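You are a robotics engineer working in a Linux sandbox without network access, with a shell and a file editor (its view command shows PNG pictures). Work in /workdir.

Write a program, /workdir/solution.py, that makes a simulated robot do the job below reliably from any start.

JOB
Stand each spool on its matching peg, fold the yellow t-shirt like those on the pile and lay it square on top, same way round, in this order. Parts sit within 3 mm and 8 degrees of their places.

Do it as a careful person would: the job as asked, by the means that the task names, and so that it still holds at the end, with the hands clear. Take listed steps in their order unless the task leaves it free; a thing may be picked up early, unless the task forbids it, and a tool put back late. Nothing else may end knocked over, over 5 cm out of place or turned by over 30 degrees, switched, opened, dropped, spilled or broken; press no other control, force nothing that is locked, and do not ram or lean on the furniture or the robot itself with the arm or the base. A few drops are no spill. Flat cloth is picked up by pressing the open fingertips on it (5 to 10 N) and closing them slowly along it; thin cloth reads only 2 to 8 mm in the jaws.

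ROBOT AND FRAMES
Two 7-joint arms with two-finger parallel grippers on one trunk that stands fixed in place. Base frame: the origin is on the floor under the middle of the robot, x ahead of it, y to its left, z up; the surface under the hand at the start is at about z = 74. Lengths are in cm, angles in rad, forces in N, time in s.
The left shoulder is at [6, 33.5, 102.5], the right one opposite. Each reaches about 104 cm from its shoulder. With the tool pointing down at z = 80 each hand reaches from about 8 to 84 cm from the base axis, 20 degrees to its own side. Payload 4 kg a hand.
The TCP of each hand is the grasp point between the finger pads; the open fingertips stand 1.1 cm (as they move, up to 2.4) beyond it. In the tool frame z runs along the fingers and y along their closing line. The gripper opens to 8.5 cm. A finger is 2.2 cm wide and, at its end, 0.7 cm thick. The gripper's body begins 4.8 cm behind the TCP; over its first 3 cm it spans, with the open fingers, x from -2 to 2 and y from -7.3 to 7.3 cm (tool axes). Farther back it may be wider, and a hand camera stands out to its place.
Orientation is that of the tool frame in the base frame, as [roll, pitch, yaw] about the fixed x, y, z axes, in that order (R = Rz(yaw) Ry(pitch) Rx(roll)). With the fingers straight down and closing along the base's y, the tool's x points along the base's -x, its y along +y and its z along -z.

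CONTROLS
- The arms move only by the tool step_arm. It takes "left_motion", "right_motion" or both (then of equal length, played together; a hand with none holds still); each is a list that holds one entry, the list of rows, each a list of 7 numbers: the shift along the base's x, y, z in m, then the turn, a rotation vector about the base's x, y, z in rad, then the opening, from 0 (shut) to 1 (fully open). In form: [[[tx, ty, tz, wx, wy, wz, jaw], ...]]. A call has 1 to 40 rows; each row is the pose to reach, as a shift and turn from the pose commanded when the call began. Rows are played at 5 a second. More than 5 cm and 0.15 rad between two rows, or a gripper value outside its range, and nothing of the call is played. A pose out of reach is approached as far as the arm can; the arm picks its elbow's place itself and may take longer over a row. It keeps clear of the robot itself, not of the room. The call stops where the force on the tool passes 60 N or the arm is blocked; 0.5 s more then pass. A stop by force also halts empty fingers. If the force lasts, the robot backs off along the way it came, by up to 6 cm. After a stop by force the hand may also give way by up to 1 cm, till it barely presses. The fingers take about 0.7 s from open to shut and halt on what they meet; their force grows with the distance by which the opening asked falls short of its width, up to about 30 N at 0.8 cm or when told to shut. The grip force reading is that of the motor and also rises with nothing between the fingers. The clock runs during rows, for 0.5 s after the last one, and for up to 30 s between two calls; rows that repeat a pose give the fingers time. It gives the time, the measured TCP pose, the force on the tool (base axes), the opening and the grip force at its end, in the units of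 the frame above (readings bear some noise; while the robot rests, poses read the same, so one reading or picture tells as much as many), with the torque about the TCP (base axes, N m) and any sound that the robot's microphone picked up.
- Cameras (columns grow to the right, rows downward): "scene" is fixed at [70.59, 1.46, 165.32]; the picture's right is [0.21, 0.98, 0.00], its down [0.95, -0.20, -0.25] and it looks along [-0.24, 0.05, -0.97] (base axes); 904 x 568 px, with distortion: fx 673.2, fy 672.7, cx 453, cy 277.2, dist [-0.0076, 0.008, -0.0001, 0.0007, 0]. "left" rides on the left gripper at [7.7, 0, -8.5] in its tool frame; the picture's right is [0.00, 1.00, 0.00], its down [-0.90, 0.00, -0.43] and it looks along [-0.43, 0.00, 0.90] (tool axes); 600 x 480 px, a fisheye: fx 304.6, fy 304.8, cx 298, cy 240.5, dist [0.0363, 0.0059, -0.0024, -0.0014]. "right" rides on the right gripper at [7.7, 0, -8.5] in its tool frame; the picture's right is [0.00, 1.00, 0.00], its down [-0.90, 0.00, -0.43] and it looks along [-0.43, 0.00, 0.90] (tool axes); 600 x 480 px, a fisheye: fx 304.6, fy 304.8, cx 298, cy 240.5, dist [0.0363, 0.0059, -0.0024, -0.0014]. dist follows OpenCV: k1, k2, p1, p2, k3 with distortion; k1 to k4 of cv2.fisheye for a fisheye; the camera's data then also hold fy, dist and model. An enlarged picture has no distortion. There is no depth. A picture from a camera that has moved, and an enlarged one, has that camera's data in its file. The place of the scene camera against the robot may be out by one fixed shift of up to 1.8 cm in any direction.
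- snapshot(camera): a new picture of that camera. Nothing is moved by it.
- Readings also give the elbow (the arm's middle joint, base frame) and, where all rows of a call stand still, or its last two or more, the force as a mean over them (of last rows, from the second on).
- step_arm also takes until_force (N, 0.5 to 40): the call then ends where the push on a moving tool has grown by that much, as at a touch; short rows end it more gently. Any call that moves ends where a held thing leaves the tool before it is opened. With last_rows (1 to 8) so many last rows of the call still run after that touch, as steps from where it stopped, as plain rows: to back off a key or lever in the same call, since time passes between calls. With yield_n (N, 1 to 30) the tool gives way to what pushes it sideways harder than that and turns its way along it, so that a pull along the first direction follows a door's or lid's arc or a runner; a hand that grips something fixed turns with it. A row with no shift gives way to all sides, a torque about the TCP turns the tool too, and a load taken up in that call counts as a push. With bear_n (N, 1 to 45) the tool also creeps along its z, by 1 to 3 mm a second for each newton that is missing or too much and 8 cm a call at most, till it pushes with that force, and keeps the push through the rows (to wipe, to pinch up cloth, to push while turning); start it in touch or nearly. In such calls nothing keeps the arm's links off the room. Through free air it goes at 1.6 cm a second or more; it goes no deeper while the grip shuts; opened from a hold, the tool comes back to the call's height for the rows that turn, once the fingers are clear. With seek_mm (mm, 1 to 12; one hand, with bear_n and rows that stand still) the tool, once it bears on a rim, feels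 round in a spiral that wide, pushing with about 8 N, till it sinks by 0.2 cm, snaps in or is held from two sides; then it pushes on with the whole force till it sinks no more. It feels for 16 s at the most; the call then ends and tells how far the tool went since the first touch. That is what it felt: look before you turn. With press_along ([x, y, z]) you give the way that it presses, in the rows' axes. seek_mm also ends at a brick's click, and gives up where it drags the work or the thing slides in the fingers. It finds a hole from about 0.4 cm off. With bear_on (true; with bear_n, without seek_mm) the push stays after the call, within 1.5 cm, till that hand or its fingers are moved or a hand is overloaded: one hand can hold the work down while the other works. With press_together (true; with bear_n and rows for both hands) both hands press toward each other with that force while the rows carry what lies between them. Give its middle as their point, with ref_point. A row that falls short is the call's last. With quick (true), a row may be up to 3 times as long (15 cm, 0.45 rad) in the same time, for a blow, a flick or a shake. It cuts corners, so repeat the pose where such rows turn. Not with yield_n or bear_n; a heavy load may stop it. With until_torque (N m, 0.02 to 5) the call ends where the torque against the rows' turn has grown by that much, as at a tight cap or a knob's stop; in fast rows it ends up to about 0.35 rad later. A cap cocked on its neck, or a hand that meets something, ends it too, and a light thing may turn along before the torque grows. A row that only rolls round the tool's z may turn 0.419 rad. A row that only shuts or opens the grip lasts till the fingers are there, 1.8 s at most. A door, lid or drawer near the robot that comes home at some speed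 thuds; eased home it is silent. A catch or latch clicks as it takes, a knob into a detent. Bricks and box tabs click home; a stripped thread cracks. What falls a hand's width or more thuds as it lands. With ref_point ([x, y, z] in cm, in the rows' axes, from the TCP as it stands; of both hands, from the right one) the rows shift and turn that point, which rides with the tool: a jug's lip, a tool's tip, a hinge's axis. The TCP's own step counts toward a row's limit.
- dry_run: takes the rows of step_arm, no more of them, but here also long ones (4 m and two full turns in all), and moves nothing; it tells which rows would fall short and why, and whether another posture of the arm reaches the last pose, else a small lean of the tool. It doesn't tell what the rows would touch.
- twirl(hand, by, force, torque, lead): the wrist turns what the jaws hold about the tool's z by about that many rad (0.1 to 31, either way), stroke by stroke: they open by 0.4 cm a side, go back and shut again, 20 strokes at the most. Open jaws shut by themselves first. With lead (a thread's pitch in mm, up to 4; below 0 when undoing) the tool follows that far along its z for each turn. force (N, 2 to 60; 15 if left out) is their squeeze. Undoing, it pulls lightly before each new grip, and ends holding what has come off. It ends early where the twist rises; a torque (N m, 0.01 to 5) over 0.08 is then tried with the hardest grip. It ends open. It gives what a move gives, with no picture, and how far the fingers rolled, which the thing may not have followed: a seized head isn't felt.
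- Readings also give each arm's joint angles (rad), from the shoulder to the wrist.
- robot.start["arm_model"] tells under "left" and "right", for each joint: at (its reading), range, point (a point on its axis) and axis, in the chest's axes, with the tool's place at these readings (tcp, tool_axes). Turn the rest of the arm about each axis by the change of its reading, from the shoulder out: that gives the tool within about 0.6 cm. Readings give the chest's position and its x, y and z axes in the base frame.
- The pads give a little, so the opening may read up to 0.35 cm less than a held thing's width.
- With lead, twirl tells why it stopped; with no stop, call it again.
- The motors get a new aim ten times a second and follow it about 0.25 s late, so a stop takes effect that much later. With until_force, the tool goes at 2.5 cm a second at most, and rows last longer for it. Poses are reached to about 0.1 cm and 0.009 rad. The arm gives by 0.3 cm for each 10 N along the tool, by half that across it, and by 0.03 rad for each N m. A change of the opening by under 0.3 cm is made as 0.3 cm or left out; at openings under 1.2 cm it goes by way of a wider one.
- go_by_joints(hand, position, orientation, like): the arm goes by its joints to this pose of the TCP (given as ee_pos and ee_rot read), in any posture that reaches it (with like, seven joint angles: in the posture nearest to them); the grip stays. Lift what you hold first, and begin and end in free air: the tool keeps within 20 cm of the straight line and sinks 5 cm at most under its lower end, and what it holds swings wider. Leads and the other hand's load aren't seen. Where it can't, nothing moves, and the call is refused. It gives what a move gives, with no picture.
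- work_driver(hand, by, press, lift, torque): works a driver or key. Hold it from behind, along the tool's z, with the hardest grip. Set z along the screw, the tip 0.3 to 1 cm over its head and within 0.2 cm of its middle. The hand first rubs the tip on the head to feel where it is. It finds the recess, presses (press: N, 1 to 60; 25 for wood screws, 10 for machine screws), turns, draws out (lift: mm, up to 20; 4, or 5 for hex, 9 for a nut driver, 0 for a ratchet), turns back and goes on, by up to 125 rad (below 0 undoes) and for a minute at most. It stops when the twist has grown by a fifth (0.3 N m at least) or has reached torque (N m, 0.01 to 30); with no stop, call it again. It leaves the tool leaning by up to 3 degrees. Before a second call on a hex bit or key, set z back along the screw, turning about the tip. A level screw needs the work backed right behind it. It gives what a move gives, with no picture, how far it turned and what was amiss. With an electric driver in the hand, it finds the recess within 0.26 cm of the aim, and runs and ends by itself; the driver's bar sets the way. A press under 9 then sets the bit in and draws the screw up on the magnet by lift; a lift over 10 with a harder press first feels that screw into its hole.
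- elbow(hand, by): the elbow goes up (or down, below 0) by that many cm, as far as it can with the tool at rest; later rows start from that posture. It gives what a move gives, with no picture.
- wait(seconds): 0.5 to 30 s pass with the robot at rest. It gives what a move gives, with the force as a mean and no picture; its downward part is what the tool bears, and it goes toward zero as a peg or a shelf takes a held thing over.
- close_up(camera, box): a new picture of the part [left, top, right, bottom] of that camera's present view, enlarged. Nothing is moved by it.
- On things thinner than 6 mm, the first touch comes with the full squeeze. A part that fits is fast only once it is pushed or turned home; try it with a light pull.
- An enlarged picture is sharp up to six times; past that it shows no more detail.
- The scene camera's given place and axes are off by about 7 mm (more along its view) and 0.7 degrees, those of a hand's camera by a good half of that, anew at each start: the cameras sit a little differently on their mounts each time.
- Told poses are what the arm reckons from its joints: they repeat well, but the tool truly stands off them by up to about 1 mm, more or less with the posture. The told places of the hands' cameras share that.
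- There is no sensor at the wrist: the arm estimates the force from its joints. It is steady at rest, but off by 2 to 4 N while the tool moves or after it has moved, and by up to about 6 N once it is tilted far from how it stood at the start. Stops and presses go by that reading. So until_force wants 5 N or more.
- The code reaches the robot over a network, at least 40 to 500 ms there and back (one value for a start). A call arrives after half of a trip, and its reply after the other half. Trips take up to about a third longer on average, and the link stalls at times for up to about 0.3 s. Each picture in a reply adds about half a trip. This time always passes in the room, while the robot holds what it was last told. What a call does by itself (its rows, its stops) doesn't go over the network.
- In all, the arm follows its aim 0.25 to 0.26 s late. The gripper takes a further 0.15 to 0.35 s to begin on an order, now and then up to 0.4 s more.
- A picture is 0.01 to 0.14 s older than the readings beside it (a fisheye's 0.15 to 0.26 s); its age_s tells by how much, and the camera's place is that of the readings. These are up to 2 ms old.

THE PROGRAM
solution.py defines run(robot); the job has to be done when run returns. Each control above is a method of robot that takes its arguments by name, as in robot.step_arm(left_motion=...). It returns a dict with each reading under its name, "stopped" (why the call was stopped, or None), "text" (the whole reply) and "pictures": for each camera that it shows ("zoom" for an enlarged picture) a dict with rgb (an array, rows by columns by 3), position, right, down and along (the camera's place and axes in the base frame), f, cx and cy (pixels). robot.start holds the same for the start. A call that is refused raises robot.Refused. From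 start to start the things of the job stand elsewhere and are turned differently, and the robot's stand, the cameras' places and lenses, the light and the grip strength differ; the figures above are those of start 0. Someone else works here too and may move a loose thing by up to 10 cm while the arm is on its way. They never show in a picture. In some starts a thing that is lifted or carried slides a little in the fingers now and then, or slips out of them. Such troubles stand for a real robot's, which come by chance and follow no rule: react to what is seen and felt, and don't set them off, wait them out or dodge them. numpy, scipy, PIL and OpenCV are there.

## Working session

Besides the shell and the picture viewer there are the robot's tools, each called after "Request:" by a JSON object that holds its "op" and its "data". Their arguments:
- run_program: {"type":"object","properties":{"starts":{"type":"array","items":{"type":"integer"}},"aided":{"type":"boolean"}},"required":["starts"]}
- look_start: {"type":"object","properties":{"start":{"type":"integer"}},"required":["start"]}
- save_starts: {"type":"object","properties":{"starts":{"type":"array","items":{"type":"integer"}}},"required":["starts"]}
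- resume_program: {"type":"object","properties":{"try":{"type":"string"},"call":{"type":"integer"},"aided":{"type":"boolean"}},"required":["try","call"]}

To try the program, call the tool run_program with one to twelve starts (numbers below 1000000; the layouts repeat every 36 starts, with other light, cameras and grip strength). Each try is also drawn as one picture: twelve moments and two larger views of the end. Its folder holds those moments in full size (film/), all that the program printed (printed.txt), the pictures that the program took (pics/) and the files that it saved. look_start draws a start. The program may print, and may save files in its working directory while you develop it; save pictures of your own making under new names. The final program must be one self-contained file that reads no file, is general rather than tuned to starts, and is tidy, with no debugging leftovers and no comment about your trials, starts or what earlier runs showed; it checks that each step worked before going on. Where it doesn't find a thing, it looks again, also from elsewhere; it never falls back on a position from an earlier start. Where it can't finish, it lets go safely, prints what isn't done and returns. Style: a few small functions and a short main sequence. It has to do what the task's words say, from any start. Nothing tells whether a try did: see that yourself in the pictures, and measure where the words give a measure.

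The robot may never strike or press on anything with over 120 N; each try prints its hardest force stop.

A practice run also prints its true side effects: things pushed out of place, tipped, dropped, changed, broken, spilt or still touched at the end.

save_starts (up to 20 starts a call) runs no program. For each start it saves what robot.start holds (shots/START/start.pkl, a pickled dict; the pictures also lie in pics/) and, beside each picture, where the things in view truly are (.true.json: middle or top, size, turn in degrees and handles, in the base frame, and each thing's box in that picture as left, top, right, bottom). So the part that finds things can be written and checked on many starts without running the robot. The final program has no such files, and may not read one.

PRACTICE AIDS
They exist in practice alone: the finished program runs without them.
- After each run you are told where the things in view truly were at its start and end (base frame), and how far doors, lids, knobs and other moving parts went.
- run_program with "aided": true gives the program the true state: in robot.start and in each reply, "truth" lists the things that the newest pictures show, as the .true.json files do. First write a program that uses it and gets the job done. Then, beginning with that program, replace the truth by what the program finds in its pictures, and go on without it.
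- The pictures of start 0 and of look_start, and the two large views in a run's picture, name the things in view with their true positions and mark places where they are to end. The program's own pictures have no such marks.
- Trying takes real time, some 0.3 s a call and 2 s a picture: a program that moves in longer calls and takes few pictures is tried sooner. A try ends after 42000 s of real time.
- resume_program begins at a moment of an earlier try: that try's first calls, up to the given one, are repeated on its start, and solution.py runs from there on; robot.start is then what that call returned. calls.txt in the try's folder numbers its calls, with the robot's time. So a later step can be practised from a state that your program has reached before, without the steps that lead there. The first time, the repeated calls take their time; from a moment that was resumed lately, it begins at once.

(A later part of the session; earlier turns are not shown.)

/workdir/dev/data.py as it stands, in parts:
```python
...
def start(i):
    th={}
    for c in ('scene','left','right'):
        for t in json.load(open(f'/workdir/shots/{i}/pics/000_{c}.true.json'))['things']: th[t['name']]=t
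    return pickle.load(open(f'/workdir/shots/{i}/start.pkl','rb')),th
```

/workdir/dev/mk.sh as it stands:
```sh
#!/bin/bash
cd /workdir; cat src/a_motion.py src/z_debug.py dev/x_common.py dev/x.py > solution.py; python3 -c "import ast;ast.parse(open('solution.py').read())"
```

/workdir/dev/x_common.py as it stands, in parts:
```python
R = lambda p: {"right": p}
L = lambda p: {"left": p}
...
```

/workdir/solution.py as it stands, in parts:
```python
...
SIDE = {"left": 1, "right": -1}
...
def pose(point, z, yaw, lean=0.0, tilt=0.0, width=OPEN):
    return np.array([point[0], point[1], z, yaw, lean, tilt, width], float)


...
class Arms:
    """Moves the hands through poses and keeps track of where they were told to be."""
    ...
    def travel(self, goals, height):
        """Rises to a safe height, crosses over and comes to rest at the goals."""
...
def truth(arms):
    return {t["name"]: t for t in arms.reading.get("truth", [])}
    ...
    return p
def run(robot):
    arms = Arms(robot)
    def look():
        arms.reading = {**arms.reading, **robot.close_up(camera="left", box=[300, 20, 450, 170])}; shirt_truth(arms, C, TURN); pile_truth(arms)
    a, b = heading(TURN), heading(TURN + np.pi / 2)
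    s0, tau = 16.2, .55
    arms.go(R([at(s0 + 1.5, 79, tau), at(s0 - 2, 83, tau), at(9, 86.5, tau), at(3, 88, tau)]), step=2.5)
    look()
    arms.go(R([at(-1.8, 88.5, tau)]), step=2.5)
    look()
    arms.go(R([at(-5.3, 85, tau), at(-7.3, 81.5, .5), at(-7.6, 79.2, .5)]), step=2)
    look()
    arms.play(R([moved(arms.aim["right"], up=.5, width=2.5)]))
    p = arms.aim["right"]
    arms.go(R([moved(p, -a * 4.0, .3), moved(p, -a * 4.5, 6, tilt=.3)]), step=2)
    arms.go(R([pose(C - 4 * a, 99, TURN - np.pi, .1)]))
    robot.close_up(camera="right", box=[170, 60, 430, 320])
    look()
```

View /workdir/start0/pics/000_scene.png

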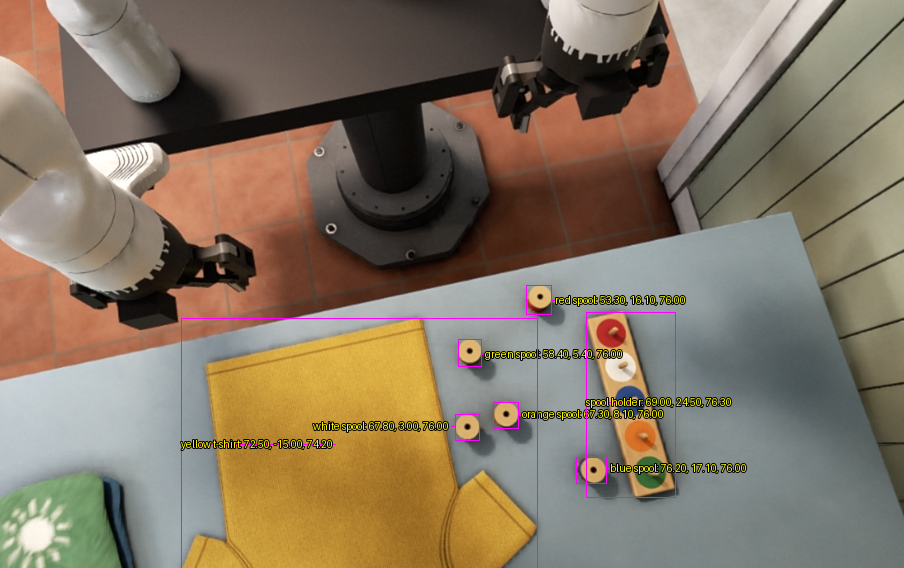

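```bash
cd /workdir; python3 -c "
from dev.data import start
s,t=start(7)
print({k:(v if k not in('pictures','text','arm_model') else '...') for k,v in s.items()})
for k,v in t.items(): print(k,v)
for c,p in s['pictures'].items(): print(c,{k:v for k,v in p.items() if k!='rgb'})
"; cat runs/023_start7/calls.txt | cut -c1-150 | head -80
```

```text
{'stopped': None, 'text': '...', 'clock': 0.0, 'left_ee_pos': [47.87, 25.62, 100.76], 'left_ee_rot': [3.14, 0.0, -3.141], 'left_force': [0.0, 0.0, 0.0], 'left_torque': [0.0, 0.0, 0.0], 'left_gripper_width': 8.53, 'left_grasp_force': 0.1, 'left_joint angles': [-0.503, 0.511, -1.045, 1.581, 0.454, 1.314, 2.536], 'left_elbow': [23.19, 43.41, 139.5], 'right_ee_pos': [51.46, -17.53, 104.67], 'right_ee_rot': [3.14, 0.002, 3.142], 'right_force': [0.0, 0.0, 0.0], 'right_torque': [0.0, 0.0, 0.0], 'right_gripper_width': 8.53, 'right_grasp_force': 0.2, 'right_joint angles': [-0.141, 0.532, -0.806, 1.306, 0.379, 1.456, 2.505], 'right_elbow': [26.68, -36.7, 139.0], 'chest position': [0.01, -0.01, 102.5], 'chest axes': [[1.0, 0.0004, 0.0], [-0.0004, 1.0, 0.0], [0.0, 0.0, 1.0]], 'pictures': '...', 'arm_model': '...'}
red spool {'name': 'red spool', 'centre': [56.0, 7.6, 76.0], 'size': [3.0, 2.9, 4.0], 'yaw': -67.0, 'tilt': 0, 'foot_top_z': [74.0, 78.0], 'box': [461, 192, 493, 223]}
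white spool {'name': 'white spool', 'centre': [64.9, 13.3, 76.0], 'size': [3.0, 2.9, 4.0], 'yaw': -54.0, 'tilt': 0, 'foot_top_z': [74.0, 78.0], 'box': [480, 248, 508, 277]}
blue spool {'name': 'blue spool', 'centre': [54.1, 14.2, 76.0], 'size': [3.0, 2.9, 4.0], 'yaw': 58.0, 'tilt': 0, 'foot_top_z': [74.0, 78.0], 'box': [499, 182, 532, 212]}
orange spool {'name': 'orange spool', 'centre': [50.2, 31.0, 76.0], 'size': [3.0, 2.9, 4.0], 'yaw': -147.0, 'tilt': 0, 'foot_top_z': [74.0, 78.0], 'box': [575, 168, 605, 194]}
green spool {'name': 'green spool', 'centre': [77.7, 12.5, 76.0], 'size': [3.0, 2.9, 4.0], 'yaw': -150.0, 'tilt': 0, 'foot_top_z': [74.0, 78.0], 'box': [454, 310, 482, 340]}
yellow t-shirt {'name': 'yellow t-shirt', 'centre': [67.5, -15.0, 74.2], 'corners': [[47.0, 0.1, 74.3], [47.0, -30.0, 74.2], [77.6, -38.0, 74.3], [77.6, 8.1, 74.3]], 'top_z': 74.8, 'own_corners': [[47.0, -30.0, 74.2], [47.0, 0.1, 74.3], [77.6, 8.1, 74.3], [77.6, -38.0, 74.3]], 'lies_open': 1.0, 'neck': [85.5, -15.0, 74.2], 'box': [189, 133, 446, 358]}
spool holder {'name': 'spool holder', 'centre': [64.0, 24.5, 76.3], 'size': [23.6, 5.2, 4.7], 'yaw': 0.0, 'tilt': 0, 'foot_top_z': [74.0, 78.7], 'box': [508, 182, 571, 313]}
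folded green t-shirt {'name': 'folded green t-shirt', 'centre': [59.0, -51.8, 77.0], 'size': [18.0, 19.9, 2.0], 'yaw': -110.0, 'tilt': 0, 'foot_top_z': [76.0, 78.1], 'box': [32, 150, 127, 287]}
scene {'position': array([ 66.2 ,   7.17, 167.68]), 'right': array([-0.0719,  0.9974,  0.    ]), 'down': array([ 0.9807,  0.0707, -0.1821]), 'along': array([-0.1817, -0.0131, -0.9833]), 'f': 664.6, 'cx': 453.0, 'cy': 277.2, 'fy': 664.1, 'dist': array([-0.0076,  0.008 , -0.0001,  0.0007,  0.    ]), 'model': 'radial', 'age_s': 0.083}
right {'position': array([ 43.72, -17.67, 113.23]), 'right': array([-9.e-04,  1.e+00,  3.e-04]), 'down': array([9.026e-01, 7.000e-04, 4.305e-01]), 'along': array([ 4.305e-01,  7.000e-04, -9.026e-01]), 'f': 304.6, 'cx': 298.0, 'cy': 240.5, 'fy': 304.8, 'dist': array([ 0.0363,  0.0059, -0.0024, -0.0014]), 'model': 'fisheye', 'age_s': 0.243}
left {'position': array([ 40.15,  25.71, 109.22]), 'right': array([-8.e-04,  1.e+00,  9.e-04]), 'down': array([9.031e-01, 3.000e-04, 4.295e-01]), 'along': array([ 0.4295,  0.0011, -0.9031]), 'f': 304.6, 'cx': 298.0, 'cy': 240.5, 'fy': 304.8, 'dist': array([ 0.0363,  0.0059, -0.0024, -0.0014]), 'model': 'fisheye', 'age_s': 0.19}
1 6.3 s step_arm
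2 10.1 s step_arm
3 11.8 s step_arm
4 14.9 s step_arm
5 15.1 s snapshot
6 15.3 s snapshot
7 18.5 s step_arm
8 18.6 s snapshot
9 18.9 s snapshot
10 21.7 s step_arm
11 21.8 s snapshot
12 22.1 s snapshot
13 24.5 s step_arm
14 26.2 s step_arm
15 29.4 s step_arm
16 29.5 s snapshot
17 29.8 s snapshot
18 32.9 s step_arm
19 33.1 s snapshot
20 33.3 s snapshot
21 36.8 s step_arm
22 37.0 s snapshot
23 37.3 s snapshot
24 42.1 s step_arm
25 42.2 s snapshot
26 42.5 s snapshot
27 42.7 s close_up
28 49.2 s step_arm
29 50.5 s step_arm
30 55.6 s step_arm
31 55.8 s close_up
32 61.5 s step_arm
33 63.5 s step_arm
34 63.6 s close_up
35 69.0 s step_arm
36 73.9 s step_arm
37 75.6 s step_arm
38 78.8 s step_arm
39 78.9 s snapshot
40 81.5 s step_arm
41 84.5 s step_arm
42 84.7 s close_up
43 84.9 s snapshot
44 86.9 s step_arm
45 87.0 s close_up
46 88.6 s step_arm
47 92.2 s step_arm
48 98.6 s step_arm
49 100.4 s step_arm
50 105.4 s step_arm
51 107.5 s step_arm
52 107.7 s snapshot
53 111.4 s step_arm
54 112.7 s step_arm
55 112.8 s close_up
56 116.9 s step_arm
57 117.1 s close_up
58 120.0 s step_arm
59 120.2 s close_up
60 121.3 s step_arm
61 121.5 s close_up
62 123.8 s step_arm
63 124.0 s close_up
64 125.4 s step_arm
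65 127.6 s step_arm
66 131.0 s step_arm
67 131.2 s close_up
68 131.4 s close_up
```

```bash
cd /workdir/runs/012_start2/pics; python3 /workdir/dev/cat.py /workdir/dev/o.jpg 3 480 002_left.png 006_left.png 009_left.png 003_right.png 007_right.png 010_right.png; ls; cat /workdir/dev/cat.py
```

```text
000_left.json
000_left.png
000_right.json
000_right.png
000_scene.json
000_scene.png
002_left.json
002_left.png
003_right.json
003_right.png
006_left.json
006_left.png
007_right.json
007_right.png
009_left.json
009_left.png
010_right.json
010_right.png
013_zoom.json
013_zoom.png
016_zoom.json
016_zoom.png
019_zoom.json
019_zoom.png
020_left.json
020_left.png
026_zoom.json
026_zoom.png
028_zoom.json
028_zoom.png
032_zoom.json
032_zoom.png
034_zoom.json
034_zoom.png
035_left.json
035_left.png
041_zoom.json
041_zoom.png
044_right.json
044_right.png
046_right.json
046_right.png
049_right.json
049_right.png
import sys, cv2, numpy as np
# usage: cat.py out cols height files...
out, cols, H = sys.argv[1], int(sys.argv[2]), int(sys.argv[3])
ims=[]
for f in sys.argv[4:]:
    im=cv2.imread(f); im=cv2.resize(im,(int(im.shape[1]*H/im.shape[0]),H),interpolation=cv2.INTER_AREA)
    cv2.putText(im,f.split('/')[-1][:-4],(4,14),0,0.5,(255,0,255),1)
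    ims.append(im)
rows=[np.hstack(ims[i:i+cols]) for i in range(0,len(ims),cols)]
W=max(r.shape[1] for r in rows)
cv2.imwrite(out,np.vstack([np.pad(r,((0,0),(0,W-r.shape[1]),(0,0))) for r in rows]))
```

View /workdir/dev/o.jpg

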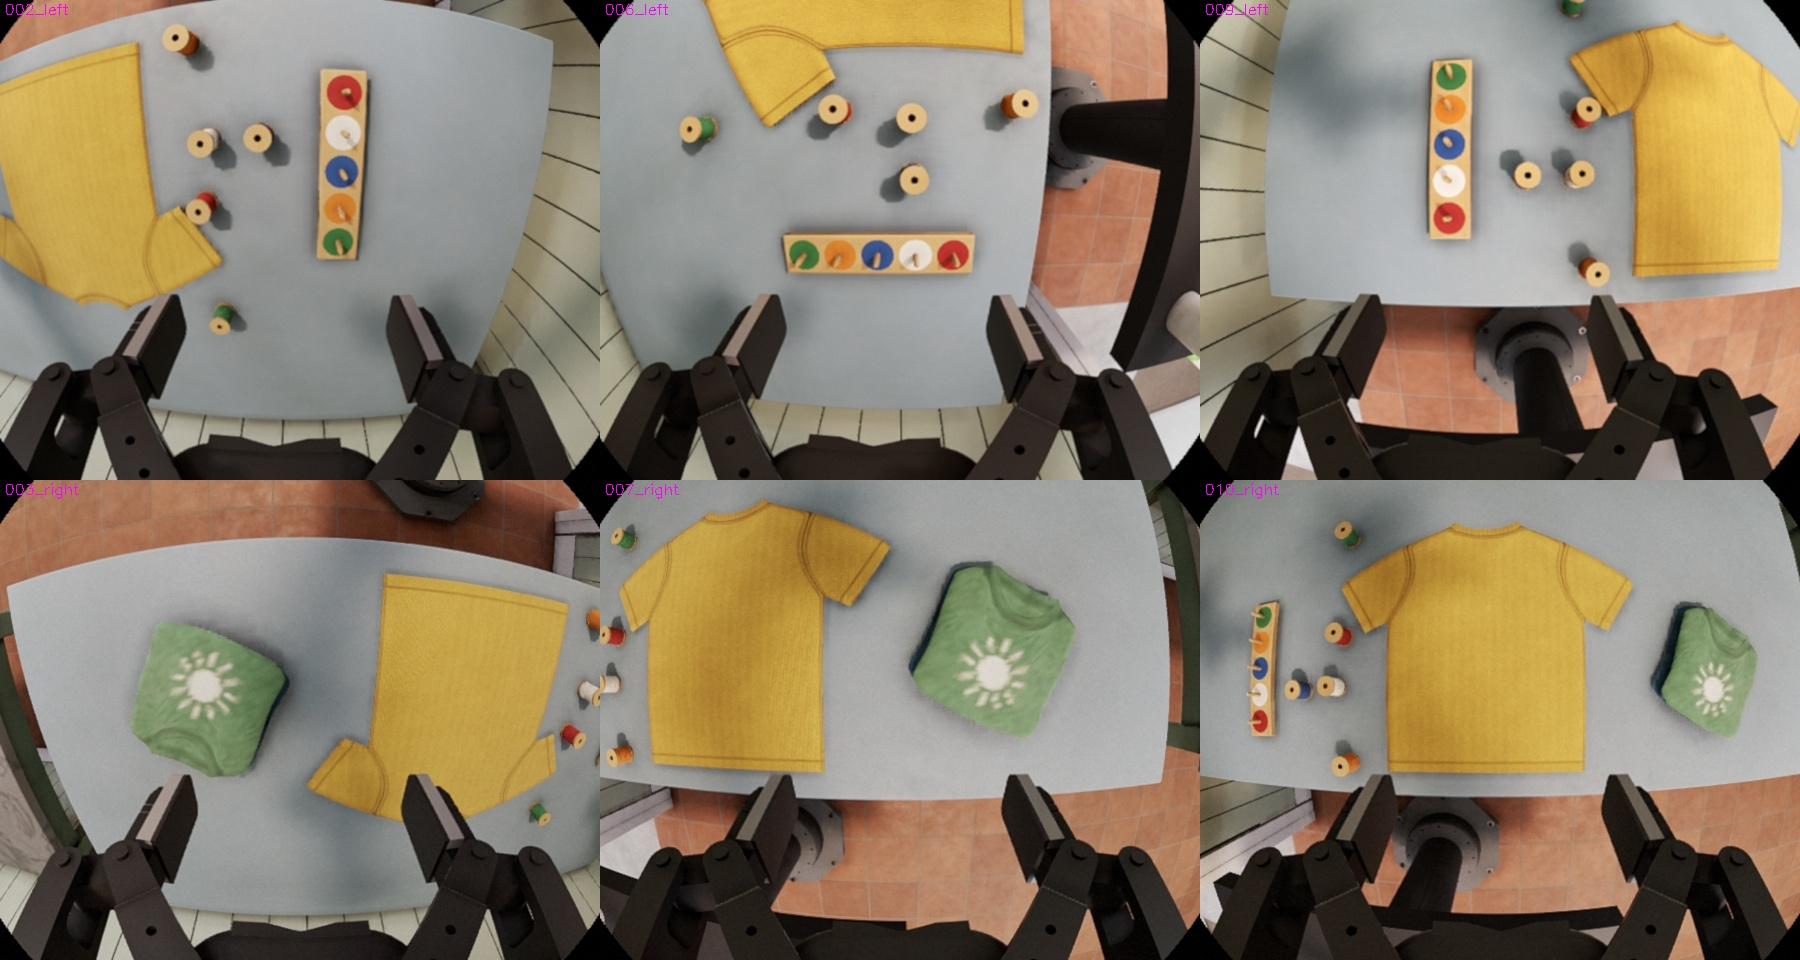

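```bash
cd /workdir; cat > dev/x.py <<'EOF'
def run(robot):
    import json
    arms = Arms(robot)
    T = truth(arms)
    def snap(hand):
        arms.reading = {**arms.reading, **robot.snapshot(camera=hand)}
        T.update(truth(arms))
    park = {h: pose((42, 48 * s), 102, np.pi * s, .3) for h, s in SIDE.items()}
    arms.travel({"left": pose((66, 14), 102, 0), "right": pose((56, -50), 102, -np.pi, .35)}, 98)
    snap("left"); snap("right")
    for p in (pose((62, 16), 102, np.pi / 2, .1), pose((54, 14), 102, np.pi, .35)):
        arms.travel(L(p), 98); snap("left")
    arms.travel({"left": park["left"], "right": pose((54, -20), 106, -np.pi, .4)}, 98); snap("right")
    for p in (pose((54, 2), 102, -np.pi, .35), pose((60, 0), 102, -np.pi / 2, .3), pose((62, 2), 102, 0, -.1)):
        arms.travel(R(p), 98); snap("right")
    json.dump(T, open("things.json", "w"))
EOF
sed -i 's/^def run(robot):/def run_old(robot):/' dev/x_common.py; cp /dev/null /tmp/x; dev/mk.sh; grep -n "^def run" solution.py
```

```text
197:def run(robot):
```

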